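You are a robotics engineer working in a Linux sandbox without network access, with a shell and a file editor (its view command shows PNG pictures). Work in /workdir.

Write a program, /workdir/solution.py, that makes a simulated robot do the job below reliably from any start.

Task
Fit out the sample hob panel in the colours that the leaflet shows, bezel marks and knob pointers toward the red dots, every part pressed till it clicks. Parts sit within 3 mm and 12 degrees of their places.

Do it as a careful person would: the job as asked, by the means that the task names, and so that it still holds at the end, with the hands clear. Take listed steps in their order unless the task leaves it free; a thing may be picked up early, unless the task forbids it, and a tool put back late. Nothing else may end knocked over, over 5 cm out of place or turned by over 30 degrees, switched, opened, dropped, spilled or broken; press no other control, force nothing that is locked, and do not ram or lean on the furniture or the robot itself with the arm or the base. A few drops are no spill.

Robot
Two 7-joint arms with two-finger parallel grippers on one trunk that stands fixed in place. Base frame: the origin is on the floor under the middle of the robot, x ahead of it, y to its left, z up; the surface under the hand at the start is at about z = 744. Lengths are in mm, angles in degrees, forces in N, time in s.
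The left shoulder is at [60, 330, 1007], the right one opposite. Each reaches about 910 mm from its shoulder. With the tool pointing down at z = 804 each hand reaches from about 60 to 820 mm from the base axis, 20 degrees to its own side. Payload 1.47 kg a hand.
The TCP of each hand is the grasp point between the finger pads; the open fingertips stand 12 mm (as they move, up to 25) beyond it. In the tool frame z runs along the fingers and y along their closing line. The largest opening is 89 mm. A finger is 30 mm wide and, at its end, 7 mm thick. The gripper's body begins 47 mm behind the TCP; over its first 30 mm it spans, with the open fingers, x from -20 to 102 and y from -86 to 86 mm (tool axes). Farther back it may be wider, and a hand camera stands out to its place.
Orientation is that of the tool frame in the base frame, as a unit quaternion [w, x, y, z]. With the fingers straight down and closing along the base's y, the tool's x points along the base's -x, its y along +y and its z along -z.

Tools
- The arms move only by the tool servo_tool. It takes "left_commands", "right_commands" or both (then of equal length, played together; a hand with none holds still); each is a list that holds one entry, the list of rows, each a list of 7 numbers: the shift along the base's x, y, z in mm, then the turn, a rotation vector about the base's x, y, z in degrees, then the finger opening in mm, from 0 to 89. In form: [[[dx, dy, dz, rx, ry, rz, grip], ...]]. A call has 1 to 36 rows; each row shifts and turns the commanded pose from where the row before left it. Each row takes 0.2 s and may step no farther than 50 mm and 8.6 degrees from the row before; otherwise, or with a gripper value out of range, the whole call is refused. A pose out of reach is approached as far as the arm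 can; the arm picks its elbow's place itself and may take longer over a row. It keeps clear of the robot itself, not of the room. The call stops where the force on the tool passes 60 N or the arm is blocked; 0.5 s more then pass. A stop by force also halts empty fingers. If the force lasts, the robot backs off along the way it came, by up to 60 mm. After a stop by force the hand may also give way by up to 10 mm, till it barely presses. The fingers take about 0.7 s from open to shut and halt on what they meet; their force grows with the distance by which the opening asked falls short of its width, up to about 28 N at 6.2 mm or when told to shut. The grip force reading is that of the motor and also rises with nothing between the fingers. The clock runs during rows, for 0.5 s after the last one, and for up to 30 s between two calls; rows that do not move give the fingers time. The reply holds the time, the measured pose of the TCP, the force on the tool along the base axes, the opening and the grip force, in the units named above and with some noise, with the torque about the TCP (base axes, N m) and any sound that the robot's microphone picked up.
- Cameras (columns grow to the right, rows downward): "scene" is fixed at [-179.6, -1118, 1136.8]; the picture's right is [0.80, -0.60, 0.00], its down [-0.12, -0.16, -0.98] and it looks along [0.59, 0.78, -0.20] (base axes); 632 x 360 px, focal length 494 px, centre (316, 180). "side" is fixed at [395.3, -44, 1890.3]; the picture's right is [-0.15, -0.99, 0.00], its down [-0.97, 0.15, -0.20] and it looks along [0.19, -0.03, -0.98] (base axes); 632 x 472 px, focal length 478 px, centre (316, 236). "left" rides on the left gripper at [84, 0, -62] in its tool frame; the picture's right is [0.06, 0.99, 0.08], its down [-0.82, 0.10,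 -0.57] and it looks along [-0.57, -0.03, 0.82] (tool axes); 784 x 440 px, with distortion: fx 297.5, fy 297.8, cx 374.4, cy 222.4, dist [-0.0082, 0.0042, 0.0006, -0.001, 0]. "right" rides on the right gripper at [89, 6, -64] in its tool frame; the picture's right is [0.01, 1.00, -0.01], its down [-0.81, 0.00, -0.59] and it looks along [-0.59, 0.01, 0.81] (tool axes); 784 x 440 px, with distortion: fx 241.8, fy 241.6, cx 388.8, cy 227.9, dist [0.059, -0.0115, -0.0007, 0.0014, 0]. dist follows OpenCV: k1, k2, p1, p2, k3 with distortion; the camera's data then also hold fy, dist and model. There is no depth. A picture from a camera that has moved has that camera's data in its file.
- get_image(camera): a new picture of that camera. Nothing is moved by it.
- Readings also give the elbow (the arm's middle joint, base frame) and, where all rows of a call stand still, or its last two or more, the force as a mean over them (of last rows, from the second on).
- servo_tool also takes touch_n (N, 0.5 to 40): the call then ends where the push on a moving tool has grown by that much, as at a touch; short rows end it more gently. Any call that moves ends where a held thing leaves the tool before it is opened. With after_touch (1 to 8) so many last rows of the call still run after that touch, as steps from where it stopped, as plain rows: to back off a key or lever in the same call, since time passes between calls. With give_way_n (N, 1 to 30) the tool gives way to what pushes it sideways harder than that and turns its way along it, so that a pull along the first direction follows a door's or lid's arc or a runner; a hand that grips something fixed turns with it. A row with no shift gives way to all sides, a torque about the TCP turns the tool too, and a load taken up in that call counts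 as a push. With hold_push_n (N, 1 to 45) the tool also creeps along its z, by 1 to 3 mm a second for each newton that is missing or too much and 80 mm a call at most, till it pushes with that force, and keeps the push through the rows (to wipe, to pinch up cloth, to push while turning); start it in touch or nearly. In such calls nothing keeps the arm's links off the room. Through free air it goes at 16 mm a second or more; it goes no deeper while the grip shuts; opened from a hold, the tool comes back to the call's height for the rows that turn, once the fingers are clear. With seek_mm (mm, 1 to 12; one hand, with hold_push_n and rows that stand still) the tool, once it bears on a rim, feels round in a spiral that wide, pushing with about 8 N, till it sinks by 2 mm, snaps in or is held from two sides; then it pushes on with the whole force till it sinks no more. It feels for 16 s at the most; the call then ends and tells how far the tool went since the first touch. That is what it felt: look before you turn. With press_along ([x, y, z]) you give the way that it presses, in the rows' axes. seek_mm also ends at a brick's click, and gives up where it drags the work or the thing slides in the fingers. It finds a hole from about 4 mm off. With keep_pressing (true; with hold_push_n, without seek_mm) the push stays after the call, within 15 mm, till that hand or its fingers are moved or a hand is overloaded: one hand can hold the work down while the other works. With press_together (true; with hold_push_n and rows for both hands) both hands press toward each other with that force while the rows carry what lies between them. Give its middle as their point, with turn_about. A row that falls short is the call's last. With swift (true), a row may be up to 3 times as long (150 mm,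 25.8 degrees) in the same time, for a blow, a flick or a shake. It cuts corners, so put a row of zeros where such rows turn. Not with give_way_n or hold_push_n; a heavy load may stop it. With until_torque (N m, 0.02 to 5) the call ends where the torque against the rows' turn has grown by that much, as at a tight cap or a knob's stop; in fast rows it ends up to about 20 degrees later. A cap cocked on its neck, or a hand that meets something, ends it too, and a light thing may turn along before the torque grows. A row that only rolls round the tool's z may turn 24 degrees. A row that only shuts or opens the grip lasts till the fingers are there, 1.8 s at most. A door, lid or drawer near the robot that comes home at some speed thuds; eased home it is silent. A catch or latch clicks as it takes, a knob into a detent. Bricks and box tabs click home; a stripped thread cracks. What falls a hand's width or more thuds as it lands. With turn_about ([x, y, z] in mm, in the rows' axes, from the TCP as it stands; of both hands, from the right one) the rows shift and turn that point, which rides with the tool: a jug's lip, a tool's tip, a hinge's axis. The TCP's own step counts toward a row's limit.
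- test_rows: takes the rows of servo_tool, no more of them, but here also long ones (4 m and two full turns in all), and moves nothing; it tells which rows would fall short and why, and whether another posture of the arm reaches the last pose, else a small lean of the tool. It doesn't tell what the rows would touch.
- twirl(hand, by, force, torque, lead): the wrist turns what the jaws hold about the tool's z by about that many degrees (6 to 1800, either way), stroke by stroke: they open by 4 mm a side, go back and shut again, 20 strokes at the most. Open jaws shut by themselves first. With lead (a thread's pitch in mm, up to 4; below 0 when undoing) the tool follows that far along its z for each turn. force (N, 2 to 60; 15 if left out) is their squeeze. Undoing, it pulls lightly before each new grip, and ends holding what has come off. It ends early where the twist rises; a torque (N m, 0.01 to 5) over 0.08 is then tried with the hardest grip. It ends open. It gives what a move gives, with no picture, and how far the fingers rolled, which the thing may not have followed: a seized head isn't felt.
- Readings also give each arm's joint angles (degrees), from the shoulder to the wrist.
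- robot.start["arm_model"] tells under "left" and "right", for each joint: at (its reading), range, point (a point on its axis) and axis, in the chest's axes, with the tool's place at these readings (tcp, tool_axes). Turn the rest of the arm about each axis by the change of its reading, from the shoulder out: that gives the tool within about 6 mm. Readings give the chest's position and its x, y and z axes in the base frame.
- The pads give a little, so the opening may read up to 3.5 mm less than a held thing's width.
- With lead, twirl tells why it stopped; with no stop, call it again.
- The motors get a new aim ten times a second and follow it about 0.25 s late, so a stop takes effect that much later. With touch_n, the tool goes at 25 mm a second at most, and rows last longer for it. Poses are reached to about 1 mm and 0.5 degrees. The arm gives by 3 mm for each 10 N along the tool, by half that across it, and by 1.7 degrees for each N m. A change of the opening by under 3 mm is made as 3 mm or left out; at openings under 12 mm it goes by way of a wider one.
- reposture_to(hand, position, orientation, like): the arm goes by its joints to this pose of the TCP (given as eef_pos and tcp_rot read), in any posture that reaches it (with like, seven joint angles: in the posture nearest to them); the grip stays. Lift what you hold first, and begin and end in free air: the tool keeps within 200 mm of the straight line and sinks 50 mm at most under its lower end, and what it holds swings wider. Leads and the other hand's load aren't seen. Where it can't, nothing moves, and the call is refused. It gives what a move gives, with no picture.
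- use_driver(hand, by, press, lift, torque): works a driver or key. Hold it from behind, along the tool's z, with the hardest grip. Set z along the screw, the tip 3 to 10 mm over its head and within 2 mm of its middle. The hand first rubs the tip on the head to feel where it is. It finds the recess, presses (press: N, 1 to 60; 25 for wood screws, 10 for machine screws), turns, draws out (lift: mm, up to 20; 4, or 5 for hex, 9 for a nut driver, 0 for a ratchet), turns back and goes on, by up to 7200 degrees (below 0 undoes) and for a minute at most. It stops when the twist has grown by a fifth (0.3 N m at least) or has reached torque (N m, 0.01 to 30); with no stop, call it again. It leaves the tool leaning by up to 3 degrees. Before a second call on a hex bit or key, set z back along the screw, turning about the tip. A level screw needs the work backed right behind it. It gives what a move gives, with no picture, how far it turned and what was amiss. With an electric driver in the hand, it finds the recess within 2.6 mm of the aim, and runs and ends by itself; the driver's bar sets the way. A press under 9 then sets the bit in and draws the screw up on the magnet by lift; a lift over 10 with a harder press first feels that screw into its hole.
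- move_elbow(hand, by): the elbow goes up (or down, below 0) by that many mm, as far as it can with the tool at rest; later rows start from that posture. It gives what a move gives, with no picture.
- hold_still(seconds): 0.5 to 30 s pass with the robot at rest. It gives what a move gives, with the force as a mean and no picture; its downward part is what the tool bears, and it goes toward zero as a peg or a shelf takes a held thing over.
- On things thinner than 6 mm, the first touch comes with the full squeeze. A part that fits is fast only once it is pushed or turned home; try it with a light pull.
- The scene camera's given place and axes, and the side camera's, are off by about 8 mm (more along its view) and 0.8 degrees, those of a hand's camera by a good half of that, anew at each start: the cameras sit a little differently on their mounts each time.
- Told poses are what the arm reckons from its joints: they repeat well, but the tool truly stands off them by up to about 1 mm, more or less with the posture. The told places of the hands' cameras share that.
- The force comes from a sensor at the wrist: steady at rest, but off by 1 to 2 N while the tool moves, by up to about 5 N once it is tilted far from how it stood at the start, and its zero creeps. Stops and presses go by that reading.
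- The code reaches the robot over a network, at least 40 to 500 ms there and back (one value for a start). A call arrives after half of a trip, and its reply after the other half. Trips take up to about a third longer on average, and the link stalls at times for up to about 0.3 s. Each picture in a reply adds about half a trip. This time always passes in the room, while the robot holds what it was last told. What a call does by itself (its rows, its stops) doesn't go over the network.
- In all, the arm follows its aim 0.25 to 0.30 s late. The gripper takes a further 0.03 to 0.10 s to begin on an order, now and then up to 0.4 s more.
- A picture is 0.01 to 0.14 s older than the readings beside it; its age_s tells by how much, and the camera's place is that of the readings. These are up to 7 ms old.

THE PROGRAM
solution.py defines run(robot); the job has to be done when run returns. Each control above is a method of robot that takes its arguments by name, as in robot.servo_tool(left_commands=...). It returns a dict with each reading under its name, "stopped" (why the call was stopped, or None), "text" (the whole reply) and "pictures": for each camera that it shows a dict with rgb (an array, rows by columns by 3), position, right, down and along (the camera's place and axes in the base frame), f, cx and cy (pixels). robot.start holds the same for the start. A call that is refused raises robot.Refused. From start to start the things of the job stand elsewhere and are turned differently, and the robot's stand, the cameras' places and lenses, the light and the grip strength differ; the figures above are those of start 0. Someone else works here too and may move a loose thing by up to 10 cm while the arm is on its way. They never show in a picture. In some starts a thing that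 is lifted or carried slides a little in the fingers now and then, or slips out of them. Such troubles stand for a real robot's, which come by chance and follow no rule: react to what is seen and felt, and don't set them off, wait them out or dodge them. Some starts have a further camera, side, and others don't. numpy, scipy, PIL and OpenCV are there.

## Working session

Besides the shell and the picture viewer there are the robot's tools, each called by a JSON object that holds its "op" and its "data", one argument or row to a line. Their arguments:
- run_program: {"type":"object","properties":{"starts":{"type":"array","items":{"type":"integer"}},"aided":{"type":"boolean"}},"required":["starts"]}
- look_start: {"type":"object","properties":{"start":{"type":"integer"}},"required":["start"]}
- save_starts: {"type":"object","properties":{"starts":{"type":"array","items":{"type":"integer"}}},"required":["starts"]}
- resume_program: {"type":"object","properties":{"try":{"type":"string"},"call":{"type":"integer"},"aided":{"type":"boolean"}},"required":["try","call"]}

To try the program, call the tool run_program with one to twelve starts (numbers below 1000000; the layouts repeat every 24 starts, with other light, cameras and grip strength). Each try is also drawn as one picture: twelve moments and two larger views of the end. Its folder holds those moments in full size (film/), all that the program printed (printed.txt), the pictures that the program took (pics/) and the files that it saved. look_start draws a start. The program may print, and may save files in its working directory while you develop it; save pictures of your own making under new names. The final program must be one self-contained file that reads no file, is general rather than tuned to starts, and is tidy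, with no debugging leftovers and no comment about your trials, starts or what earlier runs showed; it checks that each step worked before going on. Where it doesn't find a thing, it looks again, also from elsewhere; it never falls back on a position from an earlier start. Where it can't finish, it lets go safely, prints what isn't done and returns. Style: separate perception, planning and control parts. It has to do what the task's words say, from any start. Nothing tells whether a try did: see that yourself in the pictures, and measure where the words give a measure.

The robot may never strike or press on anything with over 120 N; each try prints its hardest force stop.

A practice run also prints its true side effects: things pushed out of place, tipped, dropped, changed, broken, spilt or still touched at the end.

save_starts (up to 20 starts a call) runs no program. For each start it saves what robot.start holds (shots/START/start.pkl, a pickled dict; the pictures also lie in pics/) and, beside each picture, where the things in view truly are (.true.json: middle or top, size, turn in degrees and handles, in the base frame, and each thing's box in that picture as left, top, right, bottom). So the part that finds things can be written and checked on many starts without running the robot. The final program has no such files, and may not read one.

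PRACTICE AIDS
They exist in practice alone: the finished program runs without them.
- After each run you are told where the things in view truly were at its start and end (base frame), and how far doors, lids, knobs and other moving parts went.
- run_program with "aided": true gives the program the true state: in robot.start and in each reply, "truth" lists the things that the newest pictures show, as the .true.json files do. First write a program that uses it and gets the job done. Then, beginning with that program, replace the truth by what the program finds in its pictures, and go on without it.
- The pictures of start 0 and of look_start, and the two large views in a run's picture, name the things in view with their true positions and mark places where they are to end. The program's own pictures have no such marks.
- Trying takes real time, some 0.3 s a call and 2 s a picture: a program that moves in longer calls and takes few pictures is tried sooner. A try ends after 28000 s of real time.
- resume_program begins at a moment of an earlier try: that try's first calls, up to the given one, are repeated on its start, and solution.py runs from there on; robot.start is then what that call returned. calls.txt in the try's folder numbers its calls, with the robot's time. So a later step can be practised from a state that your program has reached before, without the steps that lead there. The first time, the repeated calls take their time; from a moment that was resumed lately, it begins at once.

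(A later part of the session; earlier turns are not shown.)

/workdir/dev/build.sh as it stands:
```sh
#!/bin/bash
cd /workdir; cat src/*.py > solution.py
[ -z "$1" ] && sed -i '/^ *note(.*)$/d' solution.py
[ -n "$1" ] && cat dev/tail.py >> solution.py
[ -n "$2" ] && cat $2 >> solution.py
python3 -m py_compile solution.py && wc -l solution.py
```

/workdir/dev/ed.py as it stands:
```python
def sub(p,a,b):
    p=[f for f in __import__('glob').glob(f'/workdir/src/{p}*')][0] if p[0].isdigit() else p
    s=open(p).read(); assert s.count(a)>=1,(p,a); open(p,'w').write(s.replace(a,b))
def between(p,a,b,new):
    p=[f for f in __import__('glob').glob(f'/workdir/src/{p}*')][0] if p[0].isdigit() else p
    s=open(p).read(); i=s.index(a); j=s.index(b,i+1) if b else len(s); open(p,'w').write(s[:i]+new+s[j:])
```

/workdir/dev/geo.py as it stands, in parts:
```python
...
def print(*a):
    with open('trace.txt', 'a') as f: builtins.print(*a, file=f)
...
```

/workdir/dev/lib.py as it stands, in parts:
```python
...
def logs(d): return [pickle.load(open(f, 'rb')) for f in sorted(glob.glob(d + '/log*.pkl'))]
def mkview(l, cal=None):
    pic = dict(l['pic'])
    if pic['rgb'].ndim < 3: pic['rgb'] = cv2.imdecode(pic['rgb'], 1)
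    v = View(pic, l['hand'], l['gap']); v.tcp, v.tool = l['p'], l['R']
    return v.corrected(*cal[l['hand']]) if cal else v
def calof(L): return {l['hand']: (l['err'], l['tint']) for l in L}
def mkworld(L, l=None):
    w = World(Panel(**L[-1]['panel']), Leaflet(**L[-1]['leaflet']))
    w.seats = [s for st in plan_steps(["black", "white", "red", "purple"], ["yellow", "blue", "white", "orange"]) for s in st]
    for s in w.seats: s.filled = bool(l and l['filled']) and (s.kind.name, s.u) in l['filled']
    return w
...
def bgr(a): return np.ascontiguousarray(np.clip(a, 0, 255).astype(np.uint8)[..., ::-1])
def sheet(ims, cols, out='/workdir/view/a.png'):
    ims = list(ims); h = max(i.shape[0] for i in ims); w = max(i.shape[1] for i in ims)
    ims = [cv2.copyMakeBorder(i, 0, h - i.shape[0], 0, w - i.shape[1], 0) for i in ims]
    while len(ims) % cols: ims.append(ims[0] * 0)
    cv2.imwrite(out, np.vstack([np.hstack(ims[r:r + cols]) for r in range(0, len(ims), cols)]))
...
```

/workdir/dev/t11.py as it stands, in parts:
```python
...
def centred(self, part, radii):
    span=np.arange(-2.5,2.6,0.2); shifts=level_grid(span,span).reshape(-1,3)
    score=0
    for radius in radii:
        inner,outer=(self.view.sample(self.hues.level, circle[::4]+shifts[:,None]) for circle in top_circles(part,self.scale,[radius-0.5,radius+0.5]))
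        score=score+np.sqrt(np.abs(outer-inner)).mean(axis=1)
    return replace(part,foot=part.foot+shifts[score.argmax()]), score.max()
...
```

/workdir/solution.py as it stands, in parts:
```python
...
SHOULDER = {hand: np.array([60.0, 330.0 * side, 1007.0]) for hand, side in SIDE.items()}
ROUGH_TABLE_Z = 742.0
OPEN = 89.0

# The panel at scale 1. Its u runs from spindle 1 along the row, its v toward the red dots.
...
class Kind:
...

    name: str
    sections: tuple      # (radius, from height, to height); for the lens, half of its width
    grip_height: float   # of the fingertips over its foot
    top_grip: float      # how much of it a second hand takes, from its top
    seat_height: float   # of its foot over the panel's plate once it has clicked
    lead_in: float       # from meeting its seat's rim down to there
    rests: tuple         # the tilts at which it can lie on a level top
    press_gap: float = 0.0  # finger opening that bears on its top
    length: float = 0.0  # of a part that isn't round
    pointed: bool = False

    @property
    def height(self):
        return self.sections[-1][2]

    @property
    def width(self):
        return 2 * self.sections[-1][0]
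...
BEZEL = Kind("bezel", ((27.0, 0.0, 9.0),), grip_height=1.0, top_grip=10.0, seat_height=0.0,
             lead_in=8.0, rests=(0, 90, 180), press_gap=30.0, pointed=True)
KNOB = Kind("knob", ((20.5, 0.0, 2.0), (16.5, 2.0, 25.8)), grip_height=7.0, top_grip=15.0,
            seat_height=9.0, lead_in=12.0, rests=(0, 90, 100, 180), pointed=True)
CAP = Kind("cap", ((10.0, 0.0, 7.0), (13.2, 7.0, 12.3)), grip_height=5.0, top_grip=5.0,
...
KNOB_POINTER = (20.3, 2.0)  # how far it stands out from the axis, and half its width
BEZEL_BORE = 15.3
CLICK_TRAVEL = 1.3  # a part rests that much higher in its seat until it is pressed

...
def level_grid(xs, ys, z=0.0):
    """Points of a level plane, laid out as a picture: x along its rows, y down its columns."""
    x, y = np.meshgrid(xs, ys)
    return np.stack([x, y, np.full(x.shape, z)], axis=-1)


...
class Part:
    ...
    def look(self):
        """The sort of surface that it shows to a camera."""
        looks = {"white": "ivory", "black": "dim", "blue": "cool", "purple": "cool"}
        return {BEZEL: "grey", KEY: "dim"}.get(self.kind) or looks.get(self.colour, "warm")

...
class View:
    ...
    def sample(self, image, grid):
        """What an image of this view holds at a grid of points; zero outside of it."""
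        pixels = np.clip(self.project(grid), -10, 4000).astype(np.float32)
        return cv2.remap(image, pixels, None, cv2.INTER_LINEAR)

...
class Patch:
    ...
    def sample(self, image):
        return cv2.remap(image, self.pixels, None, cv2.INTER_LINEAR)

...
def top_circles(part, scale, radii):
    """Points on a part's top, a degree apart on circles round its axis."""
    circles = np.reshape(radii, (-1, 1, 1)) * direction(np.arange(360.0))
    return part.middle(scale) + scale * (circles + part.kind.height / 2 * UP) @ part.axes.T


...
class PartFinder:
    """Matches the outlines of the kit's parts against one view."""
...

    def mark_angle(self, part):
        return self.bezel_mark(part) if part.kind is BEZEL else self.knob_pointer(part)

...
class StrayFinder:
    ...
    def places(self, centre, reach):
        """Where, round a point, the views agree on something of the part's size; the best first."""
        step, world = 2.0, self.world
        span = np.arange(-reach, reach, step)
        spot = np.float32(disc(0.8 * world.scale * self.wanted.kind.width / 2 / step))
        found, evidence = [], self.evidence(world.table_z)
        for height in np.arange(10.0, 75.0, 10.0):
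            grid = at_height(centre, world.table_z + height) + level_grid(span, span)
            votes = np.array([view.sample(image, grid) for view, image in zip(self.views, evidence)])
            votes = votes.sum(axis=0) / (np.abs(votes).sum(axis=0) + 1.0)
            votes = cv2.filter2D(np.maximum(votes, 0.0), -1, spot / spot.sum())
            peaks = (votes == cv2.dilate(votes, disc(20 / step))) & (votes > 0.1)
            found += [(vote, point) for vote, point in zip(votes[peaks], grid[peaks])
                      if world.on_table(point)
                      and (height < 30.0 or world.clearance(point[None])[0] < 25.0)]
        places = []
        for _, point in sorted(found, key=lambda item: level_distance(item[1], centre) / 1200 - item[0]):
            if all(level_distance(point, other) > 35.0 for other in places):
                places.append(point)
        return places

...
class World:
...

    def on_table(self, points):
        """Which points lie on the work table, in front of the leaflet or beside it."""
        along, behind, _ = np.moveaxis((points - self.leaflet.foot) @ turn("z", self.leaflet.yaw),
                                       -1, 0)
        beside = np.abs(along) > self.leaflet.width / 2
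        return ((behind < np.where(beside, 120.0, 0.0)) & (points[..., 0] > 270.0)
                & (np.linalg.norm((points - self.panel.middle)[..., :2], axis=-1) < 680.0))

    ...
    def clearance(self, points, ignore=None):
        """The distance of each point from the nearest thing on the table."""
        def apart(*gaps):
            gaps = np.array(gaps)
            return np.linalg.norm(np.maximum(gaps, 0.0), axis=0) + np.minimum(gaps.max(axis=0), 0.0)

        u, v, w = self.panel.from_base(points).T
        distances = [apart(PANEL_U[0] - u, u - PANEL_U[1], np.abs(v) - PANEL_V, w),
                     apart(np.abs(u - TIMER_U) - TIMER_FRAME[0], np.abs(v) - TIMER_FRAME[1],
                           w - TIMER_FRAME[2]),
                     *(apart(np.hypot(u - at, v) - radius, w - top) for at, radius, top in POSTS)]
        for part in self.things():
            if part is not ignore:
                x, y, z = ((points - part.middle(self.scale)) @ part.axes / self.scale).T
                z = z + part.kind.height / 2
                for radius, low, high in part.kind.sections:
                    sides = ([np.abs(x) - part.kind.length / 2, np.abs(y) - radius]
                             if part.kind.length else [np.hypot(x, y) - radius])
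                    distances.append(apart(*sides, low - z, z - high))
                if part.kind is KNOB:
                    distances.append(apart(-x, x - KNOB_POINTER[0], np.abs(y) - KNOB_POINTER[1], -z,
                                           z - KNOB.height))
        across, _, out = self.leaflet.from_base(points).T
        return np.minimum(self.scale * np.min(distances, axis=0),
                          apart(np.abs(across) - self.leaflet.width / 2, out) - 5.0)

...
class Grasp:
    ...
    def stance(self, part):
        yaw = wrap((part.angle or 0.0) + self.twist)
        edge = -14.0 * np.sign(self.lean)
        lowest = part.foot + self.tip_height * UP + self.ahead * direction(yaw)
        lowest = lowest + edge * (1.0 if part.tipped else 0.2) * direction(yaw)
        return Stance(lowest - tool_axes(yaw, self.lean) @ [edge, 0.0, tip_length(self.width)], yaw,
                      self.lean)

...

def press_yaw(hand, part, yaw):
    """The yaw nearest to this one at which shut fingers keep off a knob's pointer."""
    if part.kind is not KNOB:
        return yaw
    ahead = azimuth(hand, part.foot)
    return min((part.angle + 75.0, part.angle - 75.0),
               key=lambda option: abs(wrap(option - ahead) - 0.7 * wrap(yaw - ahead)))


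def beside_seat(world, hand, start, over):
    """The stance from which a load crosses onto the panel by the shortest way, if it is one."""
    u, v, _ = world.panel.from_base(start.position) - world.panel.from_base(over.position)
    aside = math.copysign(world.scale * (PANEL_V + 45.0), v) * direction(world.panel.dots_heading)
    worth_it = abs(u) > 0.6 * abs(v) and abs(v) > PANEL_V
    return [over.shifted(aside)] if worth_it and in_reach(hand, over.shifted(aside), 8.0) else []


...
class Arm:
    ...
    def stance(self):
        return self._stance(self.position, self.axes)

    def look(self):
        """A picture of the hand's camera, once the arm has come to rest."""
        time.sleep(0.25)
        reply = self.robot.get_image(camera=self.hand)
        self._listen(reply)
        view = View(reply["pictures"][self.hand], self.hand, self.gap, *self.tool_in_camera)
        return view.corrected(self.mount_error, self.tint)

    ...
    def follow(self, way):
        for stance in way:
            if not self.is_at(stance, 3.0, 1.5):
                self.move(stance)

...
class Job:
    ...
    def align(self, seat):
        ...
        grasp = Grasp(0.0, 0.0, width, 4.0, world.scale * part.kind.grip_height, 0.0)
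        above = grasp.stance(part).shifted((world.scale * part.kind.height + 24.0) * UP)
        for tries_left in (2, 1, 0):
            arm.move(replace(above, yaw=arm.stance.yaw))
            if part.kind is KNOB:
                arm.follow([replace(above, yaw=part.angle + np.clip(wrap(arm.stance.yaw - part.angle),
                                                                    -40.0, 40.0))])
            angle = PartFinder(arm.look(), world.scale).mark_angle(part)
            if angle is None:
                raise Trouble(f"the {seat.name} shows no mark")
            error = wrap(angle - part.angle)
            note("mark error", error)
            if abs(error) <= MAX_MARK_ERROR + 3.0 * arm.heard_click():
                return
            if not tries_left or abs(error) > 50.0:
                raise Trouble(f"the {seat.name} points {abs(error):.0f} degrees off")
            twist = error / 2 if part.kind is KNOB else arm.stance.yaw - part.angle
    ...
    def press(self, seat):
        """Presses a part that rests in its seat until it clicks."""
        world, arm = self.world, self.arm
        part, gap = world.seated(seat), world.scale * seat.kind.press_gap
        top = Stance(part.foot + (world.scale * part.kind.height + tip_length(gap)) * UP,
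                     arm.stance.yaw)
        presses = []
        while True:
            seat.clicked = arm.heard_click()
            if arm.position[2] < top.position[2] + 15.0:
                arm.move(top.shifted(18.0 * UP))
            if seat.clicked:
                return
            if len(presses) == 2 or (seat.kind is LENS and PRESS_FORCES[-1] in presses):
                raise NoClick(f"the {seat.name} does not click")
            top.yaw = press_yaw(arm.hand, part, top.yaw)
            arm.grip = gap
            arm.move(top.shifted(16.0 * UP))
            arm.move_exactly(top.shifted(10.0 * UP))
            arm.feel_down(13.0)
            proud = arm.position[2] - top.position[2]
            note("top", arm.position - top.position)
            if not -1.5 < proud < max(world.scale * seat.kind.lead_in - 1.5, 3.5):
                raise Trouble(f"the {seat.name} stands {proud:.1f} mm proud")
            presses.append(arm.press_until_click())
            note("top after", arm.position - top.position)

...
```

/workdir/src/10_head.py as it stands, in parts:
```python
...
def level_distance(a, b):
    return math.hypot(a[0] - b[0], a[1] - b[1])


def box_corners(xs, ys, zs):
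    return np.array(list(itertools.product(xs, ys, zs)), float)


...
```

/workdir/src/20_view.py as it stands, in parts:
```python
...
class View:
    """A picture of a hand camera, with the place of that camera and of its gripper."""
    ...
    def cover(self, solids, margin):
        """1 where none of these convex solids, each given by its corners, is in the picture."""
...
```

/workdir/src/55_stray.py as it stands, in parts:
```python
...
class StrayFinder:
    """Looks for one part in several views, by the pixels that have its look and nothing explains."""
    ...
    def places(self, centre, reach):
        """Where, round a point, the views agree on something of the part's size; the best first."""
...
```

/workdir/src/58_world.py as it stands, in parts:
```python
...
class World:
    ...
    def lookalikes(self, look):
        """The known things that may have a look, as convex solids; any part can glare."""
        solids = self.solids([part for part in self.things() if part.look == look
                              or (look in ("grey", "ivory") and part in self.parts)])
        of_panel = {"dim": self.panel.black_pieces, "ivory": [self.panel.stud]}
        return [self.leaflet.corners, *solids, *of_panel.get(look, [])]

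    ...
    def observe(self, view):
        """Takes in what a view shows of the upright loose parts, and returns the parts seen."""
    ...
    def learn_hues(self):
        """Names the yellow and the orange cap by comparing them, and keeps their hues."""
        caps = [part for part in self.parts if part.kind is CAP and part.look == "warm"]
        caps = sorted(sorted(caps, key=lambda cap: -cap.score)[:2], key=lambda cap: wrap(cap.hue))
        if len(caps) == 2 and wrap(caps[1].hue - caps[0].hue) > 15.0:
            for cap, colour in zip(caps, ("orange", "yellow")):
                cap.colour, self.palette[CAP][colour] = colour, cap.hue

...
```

View /workdir/view/a.png

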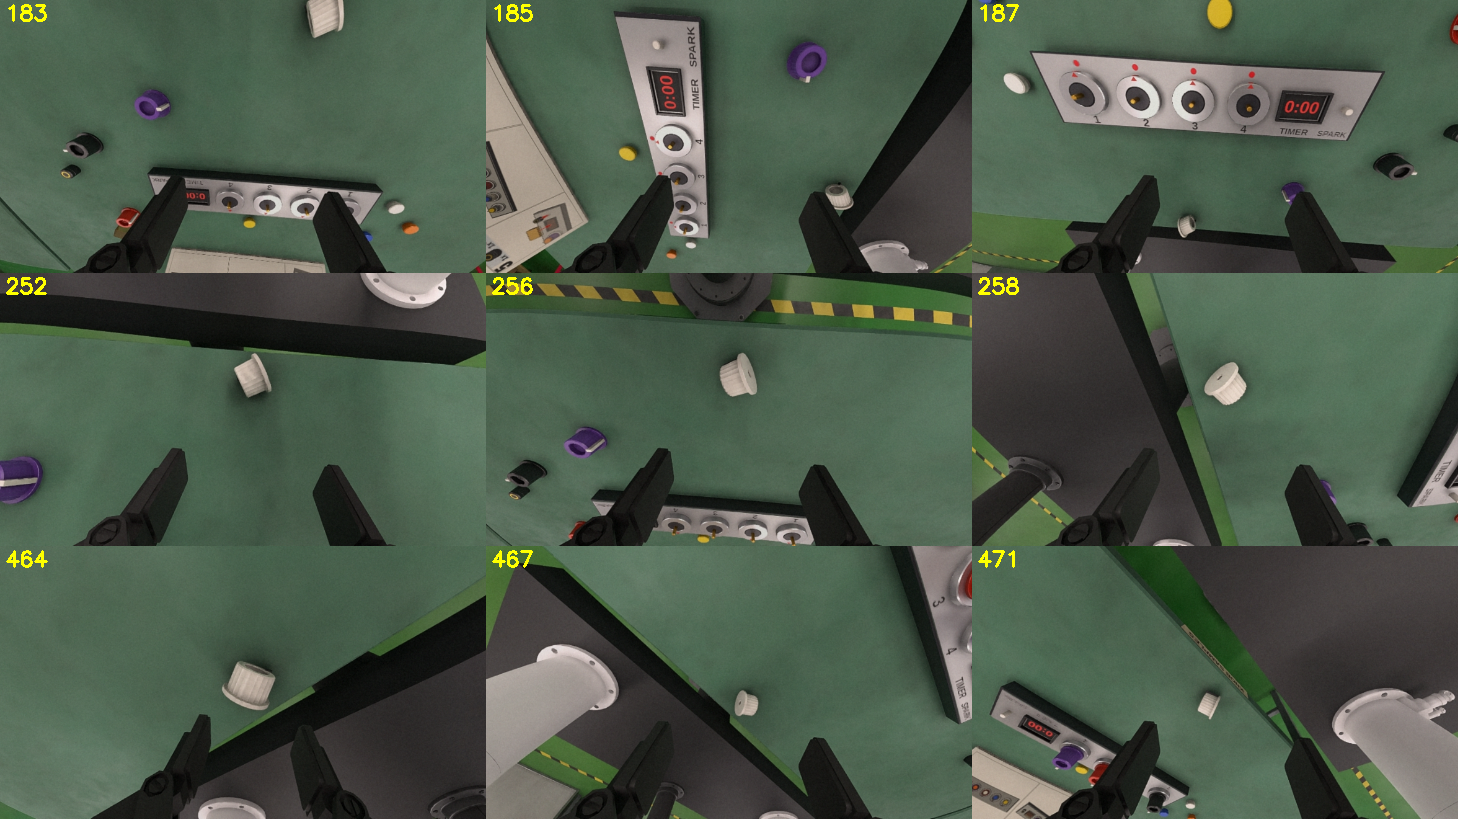

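```bash
cd /workdir && python3 - <<'E'
exec(open('dev/ed.py').read())
sub('10','''    press_gap: float = 0.0  # finger opening that bears on its top
''','''    press_gap: float = 0.0  # finger opening that bears on its top
    bore: float = 0.0    # radius of the hole in its top
''')
sub('10','lead_in=8.0, rests=(0, 90, 180), press_gap=30.0, pointed=True)','lead_in=8.0, rests=(0, 90, 180), press_gap=30.0, bore=15.3, pointed=True)')
sub('10','''seat_height=9.0, lead_in=12.0, rests=(0, 90, 100, 180), pointed=True)''','''seat_height=9.0, lead_in=12.0, rests=(0, 90, 100, 180), press_gap=20.0, bore=10.0,
            pointed=True)''')
sub('10','BEZEL_BORE = 15.3\n','')
sub('10','ROUGH_TABLE_Z = 742.0\n','ROUGH_TABLE_Z = 742.0\nDECK_FRONT = 200.0  # the x at which the robot\'s own deck ends, and the table can begin\n')
sub('50','BEZEL_BORE','kind.bore'); sub('55','BEZEL_BORE','BEZEL.bore')
sub('50','''    def mark_angle(self, part):''','''    def centred(self, part):
        """The part shifted a little, so that the rim of its bore lies on the edge that is seen."""
        span = np.arange(-2.5, 2.6, 0.2)
        shifts = level_grid(span, span).reshape(-1, 3)
        circles = top_circles(part, self.scale, part.kind.bore + np.array([-0.5, 0.5]))
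        inner, outer = (self.view.sample(self.hues.level, circle[::4] + shifts[:, None])
                        for circle in circles)
        return replace(part, foot=part.foot + shifts[np.sqrt(abs(outer - inner)).mean(axis=1).argmax()])

    def mark_angle(self, part):''')
sub('58','def on_table(self, points):','def on_table(self, points, off_deck=70.0):')
sub('58','(points[..., 0] > 270.0)','(points[..., 0] > DECK_FRONT + off_deck)')
sub('55','if world.on_table(point)\n','if world.on_table(point, off_deck=0.0)\n')
between('60','def press_yaw','def beside_seat','''def working_yaw(part, yaw):
    """The tool's yaw over a seated part; over a knob, the fingers stand astride its pointer."""
    return part.angle if part.kind is KNOB else yaw


''')
between('80','''            if part.kind is KNOB:
                arm.follow(''','            if angle is None:','''            arm.follow([replace(above, yaw=working_yaw(part, arm.stance.yaw))])
            finder = PartFinder(arm.look(), world.scale)
            angle = finder.mark_angle(finder.centred(part))
''')
sub('80','top.yaw = press_yaw(arm.hand, part, top.yaw)','top.yaw = working_yaw(part, top.yaw)')
E
python3 - <<'E'
import cv2, json, numpy as np
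out=[]
for n in (252,467,471):
    p=json.load(open(f'/workdir/runs/028_start96009/pics/{n}_left.json')); im=cv2.imread(f'/workdir/runs/028_start96009/pics/{n}_left.png')
    X,Y=np.meshgrid(np.arange(0,400,1.),np.arange(-100,400,1.)); P=np.stack([X,Y,X*0+742],-1)-p['position']
    l=P@np.column_stack([p['right'],p['down'],p['along']]); x=l[...,0]/l[...,2]; y=l[...,1]/l[...,2]; r=x*x+y*y; k=1+p['dist'][0]*r+p['dist'][1]*r*r
    o=cv2.remap(im,np.float32(x*k*p['f']+p['cx']),np.float32(y*k*p['f']+p['cy']),1); cv2.line(o,(200,0),(200,500),(0,0,255),1); out.append(o)
cv2.imwrite('/workdir/view/a.png',np.hstack(out))
E
dev/build.sh && python3 dev/unused.py; dev/build.sh dev
```

```text
2353 solution.py
unused def run
undefined set()
2414 solution.py
```

View /workdir/view/a.png

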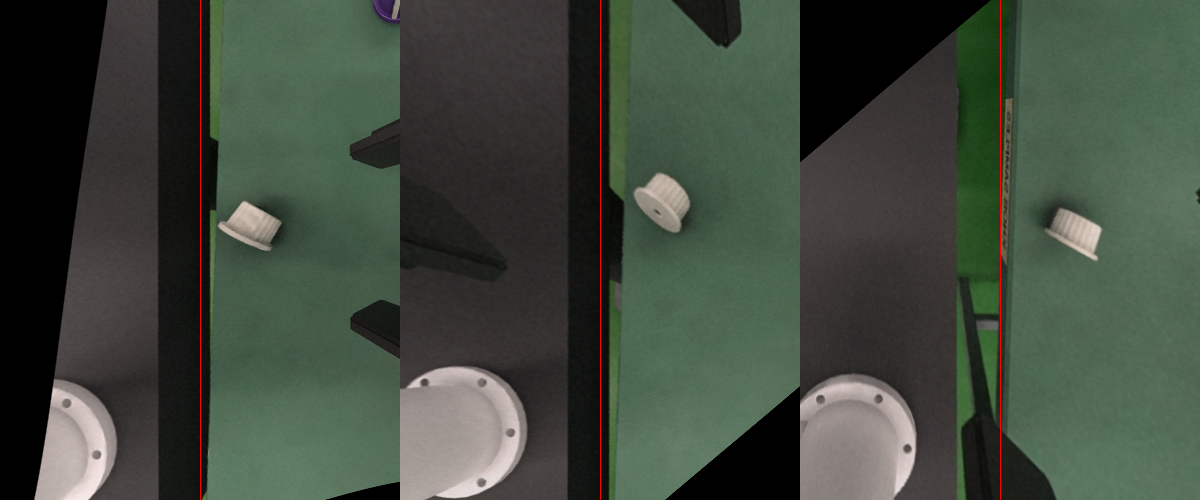

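```bash
cd /workdir && python3 - <<'E'
exec(open('dev/ed.py').read())
sub('10','DECK_FRONT = 200.0  # the x at which the robot\'s own deck ends, and the table can begin\n','DECK = ((-160.0, 160.0), (-460.0, 460.0), (665.0, 742.0))  # the box that the arms stand on\n')
sub('58','def on_table(self, points, off_deck=70.0):','def on_table(self, points, off_deck=110.0):')
sub('58','DECK_FRONT + off_deck','DECK[0][1] + off_deck')
sub('55','off_deck=0.0','off_deck=50.0')
sub('58','return [self.leaflet.corners, *solids, *of_panel.get(look, [])]','return [self.leaflet.corners, box_corners(*DECK), *solids, *of_panel.get(look, [])]')
E
cat > dev/t12.py <<'E'
exec(open('/workdir/dev/lib.py').read())
cv2.setNumThreads(1)
def job(d):
    L=logs(d); cal=calof(L); w=mkworld(L); views=[mkview(l,cal) for l in L[:6]]
    for v in views: w.observe(v)
    w.learn_hues(); out=[]; allp=list(w.parts)
    for name in ('black knob','spark key','yellow cap','bezel','white knob','timer lens'):
        me=[p for p in allp if p.name==name]
        if not me: continue
        w.parts=[p for p in allp if p is not me[0]]
        pl=StrayFinder(views,w,me[0]).places(w.panel.middle,900.)
        k=[i for i,p in enumerate(pl) if level_distance(p,me[0].foot)<30]; k=k[0] if k else 99
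        out.append(f"{name[:5]} rank{k} strip{sum(p[0]<=270 for p in pl[:k])}/{sum(p[0]<=270 for p in pl)}")
    return d.split('/')[-1]+' '+'; '.join(out)
import multiprocessing as mp
for r in mp.Pool().map(job,sorted(sum([glob.glob(f'/workdir/runs/{r}_*') for r in sys.argv[1:]],[]))): print(r)
E
time python3 dev/t12.py 016 021 027
python3 - <<'E'
exec(open('/workdir/dev/lib.py').read())
ims=[]
for n in (187,467,226,293):
    p=json.load(open(f'/workdir/runs/028_start96009/pics/{n}_left.json')); p['rgb']=cv2.imread(f'/workdir/runs/028_start96009/pics/{n}_left.png')[...,::-1]
    v=View(p,'left',89); m=np.uint8(1-v.cover([box_corners(*DECK)],3)); im=bgr(v.rgb*1.4)
    cv2.drawContours(im,cv2.findContours(m,0,1)[0],-1,(0,0,255),1); ims.append(im)
sheet(ims,2)
E
```

```text
016_start113 black rank0 strip0/2; spark rank0 strip0/2; yello rank1 strip0/0; bezel rank0 strip0/0; white rank0 strip0/0; timer rank0 strip0/0
016_start119 black rank0 strip0/0; spark rank2 strip0/0; yello rank0 strip0/0; bezel rank0 strip0/0; white rank0 strip0/0; timer rank0 strip0/0
016_start120 black rank0 strip0/1; spark rank2 strip2/2; yello rank1 strip0/0; bezel rank0 strip0/0; white rank0 strip0/0; timer rank0 strip0/0
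016_start121 black rank0 strip0/0; spark rank0 strip0/2; yello rank6 strip0/0; bezel rank0 strip0/0; white rank0 strip0/0; timer rank0 strip0/0
016_start122 black rank0 strip0/1; spark rank0 strip0/1; yello rank0 strip0/0; bezel rank0 strip0/0; white rank0 strip0/0; timer rank0 strip0/0
016_start123 black rank0 strip0/1; spark rank0 strip0/1; yello rank1 strip0/0; bezel rank0 strip0/0; white rank0 strip0/0; timer rank0 strip0/0
016_start124 black rank0 strip0/1; spark rank0 strip0/1; yello rank0 strip0/0; bezel rank0 strip0/0; white rank0 strip0/0; timer rank1 strip0/0
016_start135 black rank0 strip0/0; spark rank0 strip0/1; yello rank0 strip0/0; bezel rank0 strip0/0; white rank0 strip0/0; timer rank0 strip0/0
021_start129 black rank0 strip0/0; spark rank0 strip0/0; yello rank6 strip0/0; bezel rank0 strip0/0; white rank0 strip0/0; timer rank1 strip0/0
021_start130 black rank0 strip0/0; spark rank0 strip0/0; yello rank99 strip0/0; bezel rank0 strip0/0; white rank0 strip0/0; timer rank0 strip0/0
021_start131 black rank0 strip0/0; yello rank0 strip0/0; bezel rank0 strip0/0; white rank0 strip0/0; timer rank0 strip0/0
021_start132 black rank0 strip0/0; spark rank0 strip0/0; yello rank6 strip0/0; bezel rank0 strip0/0; white rank0 strip0/0; timer rank0 strip0/0
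027_start1003 black rank0 strip0/0; spark rank0 strip0/1; yello rank2 strip0/0; bezel rank0 strip0/0; white rank0 strip0/0; timer rank0 strip0/0
027_start1010 black rank0 strip0/0; spark rank0 strip0/0; yello rank0 strip0/0; bezel rank0 strip0/0; white rank0 strip0/0; timer rank0 strip0/0
027_start1017 black rank0 strip0/0; spark rank0 strip0/0; yello rank0 strip0/0; bezel rank0 strip0/0; white rank0 strip0/0; timer rank1 strip0/0
027_start1024 black rank0 strip0/1; spark rank0 strip0/1; yello rank6 strip0/0; bezel rank0 strip0/0; white rank0 strip0/0; timer rank0 strip0/0
027_start1031 black rank0 strip0/0; spark rank0 strip0/0; yello rank0 strip0/0; bezel rank0 strip0/0; white rank0 strip0/0; timer rank0 strip0/0
027_start1038 black rank0 strip0/0; spark rank0 strip0/0; yello rank0 strip0/0; bezel rank0 strip0/0; white rank0 strip0/0; timer rank0 strip0/0
027_start206 black rank1 strip0/0; spark rank0 strip0/0; yello rank1 strip0/0; bezel rank0 strip0/0; white rank0 strip0/0; timer rank1 strip0/0
027_start222 black rank0 strip0/1; spark rank0 strip0/0; yello rank0 strip0/0; bezel rank0 strip0/0; white rank0 strip0/0; timer rank0 strip0/0
real	3m51.671s
user	6m18.446s
sys	0m40.120s
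```

View /workdir/view/a.png

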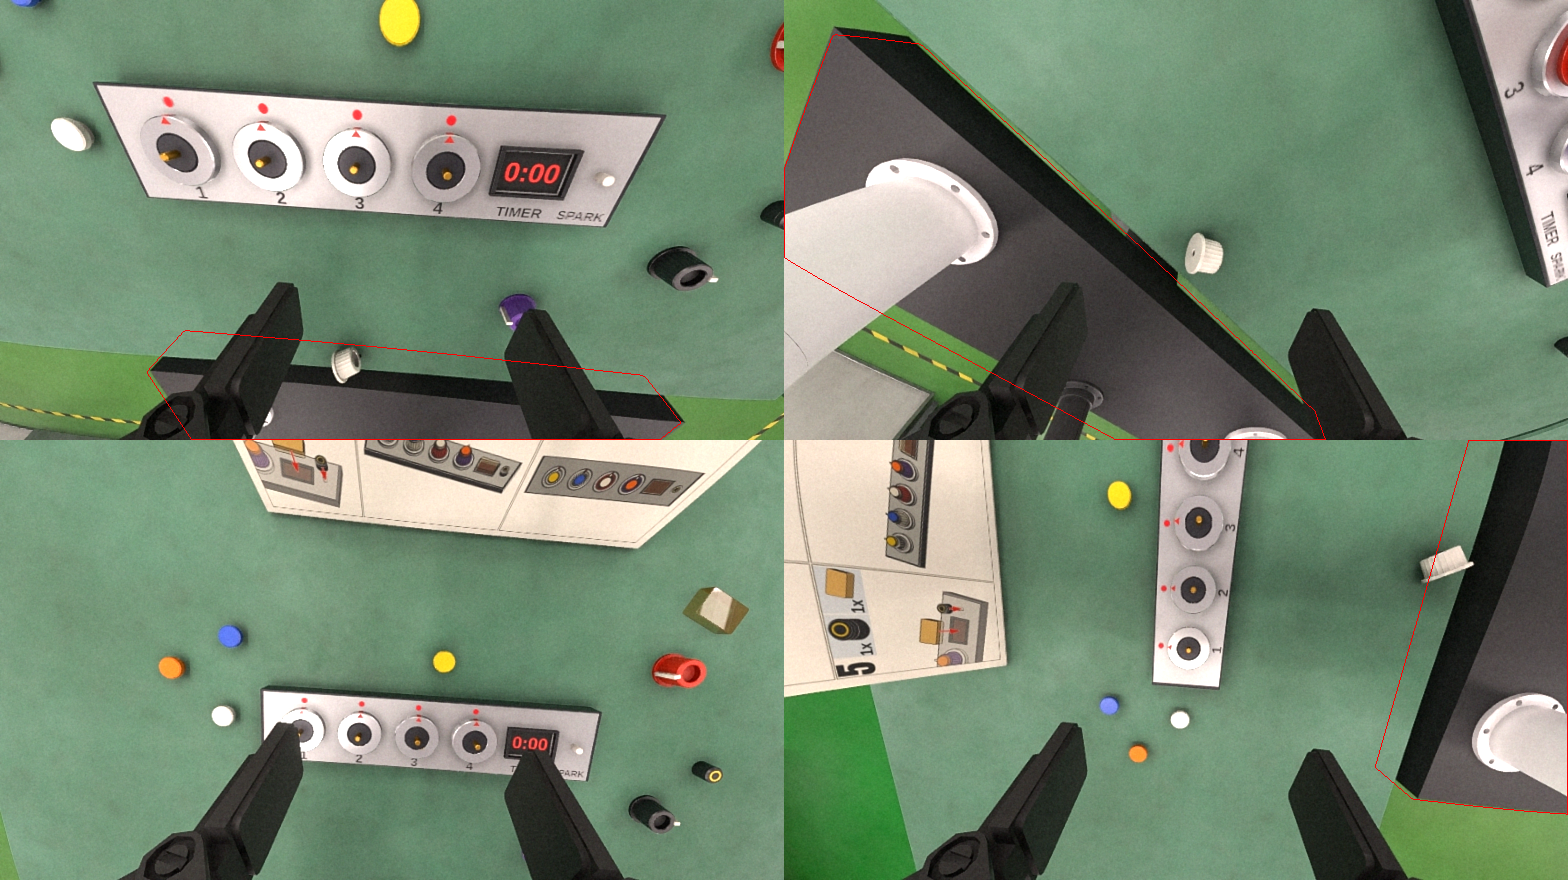

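```bash
cd /workdir && python3 - <<'E'
exec(open('dev/ed.py').read())
sub('58','return [self.leaflet.corners, box_corners(*DECK), *solids, *of_panel.get(look, [])]','return [self.leaflet.corners, *solids, *fixed.get(look, [])]')
sub('58','of_panel = {"dim": self.panel.black_pieces, "ivory": [self.panel.stud]}','fixed = {"dim": [*self.panel.black_pieces, box_corners(*DECK)], "ivory": [self.panel.stud]}')
sub('10','(-460.0, 460.0)','(-475.0, 475.0)')
E
dev/build.sh && python3 dev/unused.py; dev/build.sh dev
```

```text
2353 solution.py
unused def run
undefined set()
2414 solution.py
```

{"op": "run_program", "data": {
  "starts": [96009,288013,192011,48008,206,222],
  "aided": true
}}

```text
start 96009: the program ran to its end; ended at 717 s after 437 calls; force stops 0; side effects: none; picture: runs/037_start96009/film.png
truly, at the start (base frame, mm): knob bezel middle [409.0, 77.0, 747.0], turned 88.0 degrees; knob bezel middle [477.0, 184.0, 747.0], turned -78.0 degrees; knob bezel middle [745.0, 427.0, 747.0], turned -8.0 degrees; knob bezel middle [452.0, 324.0, 747.0], turned 97.0 degrees; hob knob middle [482.0, -238.0, 756.0], turned -175.0 degrees; hob knob middle [468.0, 3.0, 756.0], turned 97.0 degrees; hob knob middle [684.0, -218.0, 756.0], turned 18.0 degrees; hob knob middle [393.0, -99.0, 756.0], turned 5.0 degrees; centre cap middle [667.0, 76.0, 749.0], turned 56.0 degrees; centre cap middle [671.0, 357.0, 749.0], turned 139.0 degrees; centre cap middle [562.0, 367.0, 749.0], turned 158.0 degrees; centre cap middle [622.0, 434.0, 749.0], turned -178.0 degrees; timer lens middle [763.0, -246.0, 750.0], turned -114.0 degrees; spark key middle [552.0, -298.0, 751.0], turned -136.0 degrees
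truly, at the end (base frame, mm): knob bezel middle [569.0, 28.0, 771.0], turned -87.0 degrees; knob bezel middle [567.0, 103.0, 771.0], turned -89.0 degrees; knob bezel middle [562.0, 252.0, 771.0], turned -89.0 degrees; knob bezel middle [564.0, 177.0, 771.0], turned -89.0 degrees; hob knob middle [562.0, 252.0, 790.0], turned -88.0 degrees; hob knob middle [564.0, 177.0, 790.0], turned -88.0 degrees; hob knob middle [567.0, 103.0, 790.0], turned -89.0 degrees; hob knob middle [569.0, 28.0, 790.0], turned -86.0 degrees; centre cap middle [562.0, 252.0, 802.0], turned 43.0 degrees; centre cap middle [564.0, 177.0, 802.0], turned 136.0 degrees; centre cap middle [567.0, 103.0, 802.0], turned 155.0 degrees; centre cap middle [569.0, 28.0, 802.0], turned 179.0 degrees; timer lens middle [572.0, -46.0, 774.0], turned -88.0 degrees; spark key middle [574.0, -102.0, 775.0], turned -59.0 degrees
Trying again: the white knob has slipped out of the fingers.
All parts have clicked home.
panel (array([561.7, 251.8, 765.8]), np.float64(-88.0), np.float64(1.063))

start 288013: the program ran to its end; ended at 724 s after 419 calls; force stops 0; side effects: none; picture: runs/037_start288013/film.png
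truly, at the start (base frame, mm): knob bezel middle [491.0, 30.0, 735.0], turned 98.0 degrees; knob bezel middle [415.0, 206.0, 735.0], turned -103.0 degrees; knob bezel middle [701.0, 226.0, 735.0], turned -23.0 degrees; knob bezel middle [662.0, 318.0, 735.0], turned 26.0 degrees; hob knob middle [467.0, -339.0, 743.0], turned -51.0 degrees; hob knob middle [657.0, -194.0, 743.0], turned -74.0 degrees; hob knob middle [518.0, -467.0, 743.0], turned 119.0 degrees; hob knob middle [456.0, -219.0, 743.0], turned -157.0 degrees; centre cap middle [682.0, -29.0, 736.0], turned -90.0 degrees; centre cap middle [434.0, 311.0, 736.0], turned -85.0 degrees; centre cap middle [632.0, -24.0, 736.0], turned 140.0 degrees; centre cap middle [692.0, 148.0, 736.0], turned 149.0 degrees; timer lens middle [672.0, -425.0, 737.0], turned 25.0 degrees; spark key middle [631.0, -295.0, 738.0], turned -57.0 degrees
truly, at the end (base frame, mm): knob bezel middle [567.0, -39.0, 756.0], turned -91.0 degrees; knob bezel middle [568.0, 29.0, 756.0], turned -90.0 degrees; knob bezel middle [569.0, 97.0, 756.0], turned -92.0 degrees; knob bezel middle [569.0, 165.0, 756.0], turned -92.0 degrees; hob knob middle [569.0, 165.0, 774.0], turned -89.0 degrees; hob knob middle [569.0, 97.0, 774.0], turned -90.0 degrees; hob knob middle [568.0, 29.0, 774.0], turned -90.0 degrees; hob knob middle [567.0, -39.0, 774.0], turned -90.0 degrees; centre cap middle [569.0, 165.0, 785.0], turned -109.0 degrees; centre cap middle [569.0, 97.0, 785.0], turned -100.0 degrees; centre cap middle [568.0, 29.0, 785.0], turned 124.0 degrees; centre cap middle [567.0, -39.0, 785.0], turned 153.0 degrees; timer lens middle [566.0, -107.0, 759.0], turned 89.0 degrees; spark key middle [566.0, -157.0, 760.0], turned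 18.0 degrees
Trying again: the bezel is not where it was.
All parts have clicked home.
panel (array([569.5, 164.3, 752.2]), np.float64(-90.8), np.float64(0.969))

start 192011: the program ran to its end; ended at 840 s after 464 calls; force stops 0; side effects: none; picture: runs/037_start192011/film.png
truly, at the start (base frame, mm): knob bezel middle [674.0, 396.0, 745.0], turned 133.0 degrees; knob bezel middle [542.0, 588.0, 745.0], turned -96.0 degrees; knob bezel middle [469.0, 240.0, 745.0], turned -162.0 degrees; knob bezel middle [661.0, 484.0, 745.0], turned -23.0 degrees; hob knob middle [455.0, -4.0, 754.0], turned 70.0 degrees; hob knob middle [737.0, -31.0, 754.0], turned 141.0 degrees; hob knob middle [477.0, -160.0, 754.0], turned 78.0 degrees; hob knob middle [728.0, -109.0, 754.0], turned -125.0 degrees; centre cap middle [551.0, 388.0, 747.0], turned 158.0 degrees; centre cap middle [705.0, 199.0, 747.0], turned 13.0 degrees; centre cap middle [546.0, -106.0, 747.0], turned -149.0 degrees; centre cap middle [713.0, 97.0, 747.0], turned 27.0 degrees; timer lens middle [835.0, 11.0, 748.0], turned -72.0 degrees; spark key middle [830.0, 493.0, 749.0], turned -82.0 degrees
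truly, at the end (base frame, mm): knob bezel middle [626.0, 158.0, 768.0], turned -84.0 degrees; knob bezel middle [614.0, 300.0, 768.0], turned -86.0 degrees; knob bezel middle [632.0, 86.0, 768.0], turned -86.0 degrees; knob bezel middle [620.0, 229.0, 768.0], turned -87.0 degrees; hob knob middle [614.0, 300.0, 786.0], turned -82.0 degrees; hob knob middle [620.0, 229.0, 786.0], turned -85.0 degrees; hob knob middle [626.0, 158.0, 786.0], turned -86.0 degrees; hob knob middle [632.0, 86.0, 786.0], turned -84.0 degrees; centre cap middle [614.0, 300.0, 798.0], turned -151.0 degrees; centre cap middle [620.0, 229.0, 798.0], turned 3.0 degrees; centre cap middle [626.0, 158.0, 798.0], turned -150.0 degrees; centre cap middle [632.0, 86.0, 798.0], turned 21.0 degrees; timer lens middle [638.0, 15.0, 771.0], turned -85.0 degrees; spark key middle [643.0, -38.0, 772.0], turned -141.0 degrees
All parts have clicked home.
panel (array([614.1, 301.7, 762.7]), np.float64(-85.3), np.float64(1.031))

start 48008: the program ran to its end; ended at 1096 s after 596 calls; force stops 0; side effects: none; picture: runs/037_start48008/film.png
truly, at the start (base frame, mm): knob bezel middle [729.0, -62.0, 739.0], turned -162.0 degrees; knob bezel middle [734.0, 198.0, 739.0], turned 81.0 degrees; knob bezel middle [735.0, 293.0, 739.0], turned -87.0 degrees; knob bezel middle [702.0, 385.0, 739.0], turned -9.0 degrees; hob knob middle [828.0, -316.0, 748.0], turned 134.0 degrees; hob knob middle [573.0, -512.0, 748.0], turned -99.0 degrees; hob knob middle [668.0, -380.0, 748.0], turned -177.0 degrees; hob knob middle [725.0, -298.0, 748.0], turned 131.0 degrees; centre cap middle [694.0, -481.0, 740.0], turned -166.0 degrees; centre cap middle [697.0, 51.0, 740.0], turned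 170.0 degrees; centre cap middle [572.0, 445.0, 740.0], turned -170.0 degrees; centre cap middle [623.0, 305.0, 740.0], turned 120.0 degrees; timer lens middle [654.0, 253.0, 742.0], turned 26.0 degrees; spark key middle [472.0, 92.0, 743.0], turned -45.0 degrees
truly, at the end (base frame, mm): knob bezel middle [657.0, -113.0, 762.0], turned -79.0 degrees; knob bezel middle [645.0, -41.0, 762.0], turned -80.0 degrees; knob bezel middle [633.0, 32.0, 762.0], turned -83.0 degrees; knob bezel middle [621.0, 104.0, 762.0], turned -80.0 degrees; hob knob middle [621.0, 104.0, 781.0], turned -82.0 degrees; hob knob middle [633.0, 32.0, 781.0], turned -81.0 degrees; hob knob middle [645.0, -41.0, 781.0], turned -84.0 degrees; hob knob middle [657.0, -113.0, 781.0], turned -81.0 degrees; centre cap middle [621.0, 104.0, 793.0], turned -155.0 degrees; centre cap middle [633.0, 32.0, 793.0], turned 154.0 degrees; centre cap middle [645.0, -41.0, 793.0], turned -178.0 degrees; centre cap middle [657.0, -113.0, 793.0], turned 135.0 degrees; timer lens middle [669.0, -185.0, 766.0], turned 99.0 degrees; spark key middle [678.0, -239.0, 768.0], turned -111.0 degrees
Trying again: the bezel has slipped out of the fingers.
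Trying again: the white knob is not where it was.
Trying again: the red knob has slipped out of the fingers.
Trying again: the black knob has slipped out of the fingers.
All parts have clicked home.
panel (array([621.7, 104.1, 757.3]), np.float64(-80.8), np.float64(1.046))

start 206: the program ran to its end; ended at 748 s after 451 calls; force stops 0; side effects: none; picture: runs/037_start206/film.png
truly, at the start (base frame, mm): knob bezel middle [482.0, -80.0, 750.0], turned 146.0 degrees; knob bezel middle [431.0, -198.0, 750.0], turned 159.0 degrees; knob bezel middle [714.0, -193.0, 750.0], turned -104.0 degrees; knob bezel middle [823.0, -14.0, 750.0], turned 45.0 degrees; hob knob middle [612.0, -714.0, 759.0], turned 79.0 degrees; hob knob middle [565.0, -464.0, 759.0], turned -67.0 degrees; hob knob middle [535.0, -290.0, 759.0], turned -89.0 degrees; hob knob middle [781.0, -114.0, 759.0], turned 159.0 degrees; centre cap middle [755.0, 63.0, 752.0], turned -164.0 degrees; centre cap middle [779.0, -332.0, 752.0], turned -52.0 degrees; centre cap middle [405.0, -556.0, 752.0], turned 141.0 degrees; centre cap middle [732.0, -420.0, 752.0], turned 25.0 degrees; timer lens middle [731.0, -493.0, 753.0], turned 173.0 degrees; spark key middle [677.0, -502.0, 754.0], turned -152.0 degrees
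truly, at the end (base frame, mm): knob bezel middle [640.0, -168.0, 772.0], turned -102.0 degrees; knob bezel middle [609.0, -302.0, 772.0], turned -103.0 degrees; knob bezel middle [624.0, -235.0, 772.0], turned -103.0 degrees; knob bezel middle [655.0, -102.0, 772.0], turned -103.0 degrees; hob knob middle [655.0, -102.0, 789.0], turned -100.0 degrees; hob knob middle [640.0, -168.0, 789.0], turned -104.0 degrees; hob knob middle [624.0, -235.0, 789.0], turned -104.0 degrees; hob knob middle [609.0, -302.0, 789.0], turned -103.0 degrees; centre cap middle [655.0, -102.0, 801.0], turned -150.0 degrees; centre cap middle [640.0, -168.0, 801.0], turned -31.0 degrees; centre cap middle [624.0, -235.0, 801.0], turned 143.0 degrees; centre cap middle [609.0, -302.0, 801.0], turned 27.0 degrees; timer lens middle [594.0, -369.0, 775.0], turned -103.0 degrees; spark key middle [582.0, -418.0, 777.0], turned -90.0 degrees
Trying again: the red knob is not where it was.
All parts have clicked home.
panel (array([ 655.1, -102.5,  767.1]), np.float64(-103.3), np.float64(0.975))

start 222: the program ran to its end; ended at 1005 s after 514 calls; force stops 0; side effects: none; picture: runs/037_start222/film.png
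truly, at the start (base frame, mm): knob bezel middle [564.0, 137.0, 745.0], turned -58.0 degrees; knob bezel middle [624.0, 553.0, 745.0], turned 6.0 degrees; knob bezel middle [727.0, 208.0, 745.0], turned -124.0 degrees; knob bezel middle [540.0, -26.0, 745.0], turned -11.0 degrees; hob knob middle [472.0, 117.0, 753.0], turned -91.0 degrees; hob knob middle [805.0, -65.0, 753.0], turned 54.0 degrees; hob knob middle [546.0, -272.0, 753.0], turned -96.0 degrees; hob knob middle [610.0, -216.0, 753.0], turned 109.0 degrees; centre cap middle [758.0, 129.0, 747.0], turned 94.0 degrees; centre cap middle [457.0, -106.0, 747.0], turned -118.0 degrees; centre cap middle [734.0, -73.0, 747.0], turned -96.0 degrees; centre cap middle [810.0, 338.0, 747.0], turned 165.0 degrees; timer lens middle [719.0, 303.0, 748.0], turned 119.0 degrees; spark key middle [839.0, 157.0, 749.0], turned -37.0 degrees
truly, at the end (base frame, mm): knob bezel middle [630.0, 70.0, 766.0], turned -99.0 degrees; knob bezel middle [646.0, 200.0, 766.0], turned -98.0 degrees; knob bezel middle [638.0, 135.0, 766.0], turned -94.0 degrees; knob bezel middle [621.0, 5.0, 766.0], turned -99.0 degrees; hob knob middle [646.0, 200.0, 783.0], turned -98.0 degrees; hob knob middle [638.0, 135.0, 783.0], turned -98.0 degrees; hob knob middle [630.0, 70.0, 783.0], turned -96.0 degrees; hob knob middle [621.0, 5.0, 783.0], turned -96.0 degrees; centre cap middle [646.0, 200.0, 794.0], turned 89.0 degrees; centre cap middle [638.0, 135.0, 794.0], turned -99.0 degrees; centre cap middle [630.0, 70.0, 794.0], turned -79.0 degrees; centre cap middle [621.0, 5.0, 794.0], turned 148.0 degrees; timer lens middle [613.0, -60.0, 769.0], turned 83.0 degrees; spark key middle [607.0, -108.0, 771.0], turned -99.0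 degrees
Trying again: the blue cap has slipped out of the fingers.
Trying again: the fingers closed to 24.4 mm on the blue cap.
All parts have clicked home.
panel (array([645.8, 199.8, 762.4]), np.float64(-97.0), np.float64(0.932))
```

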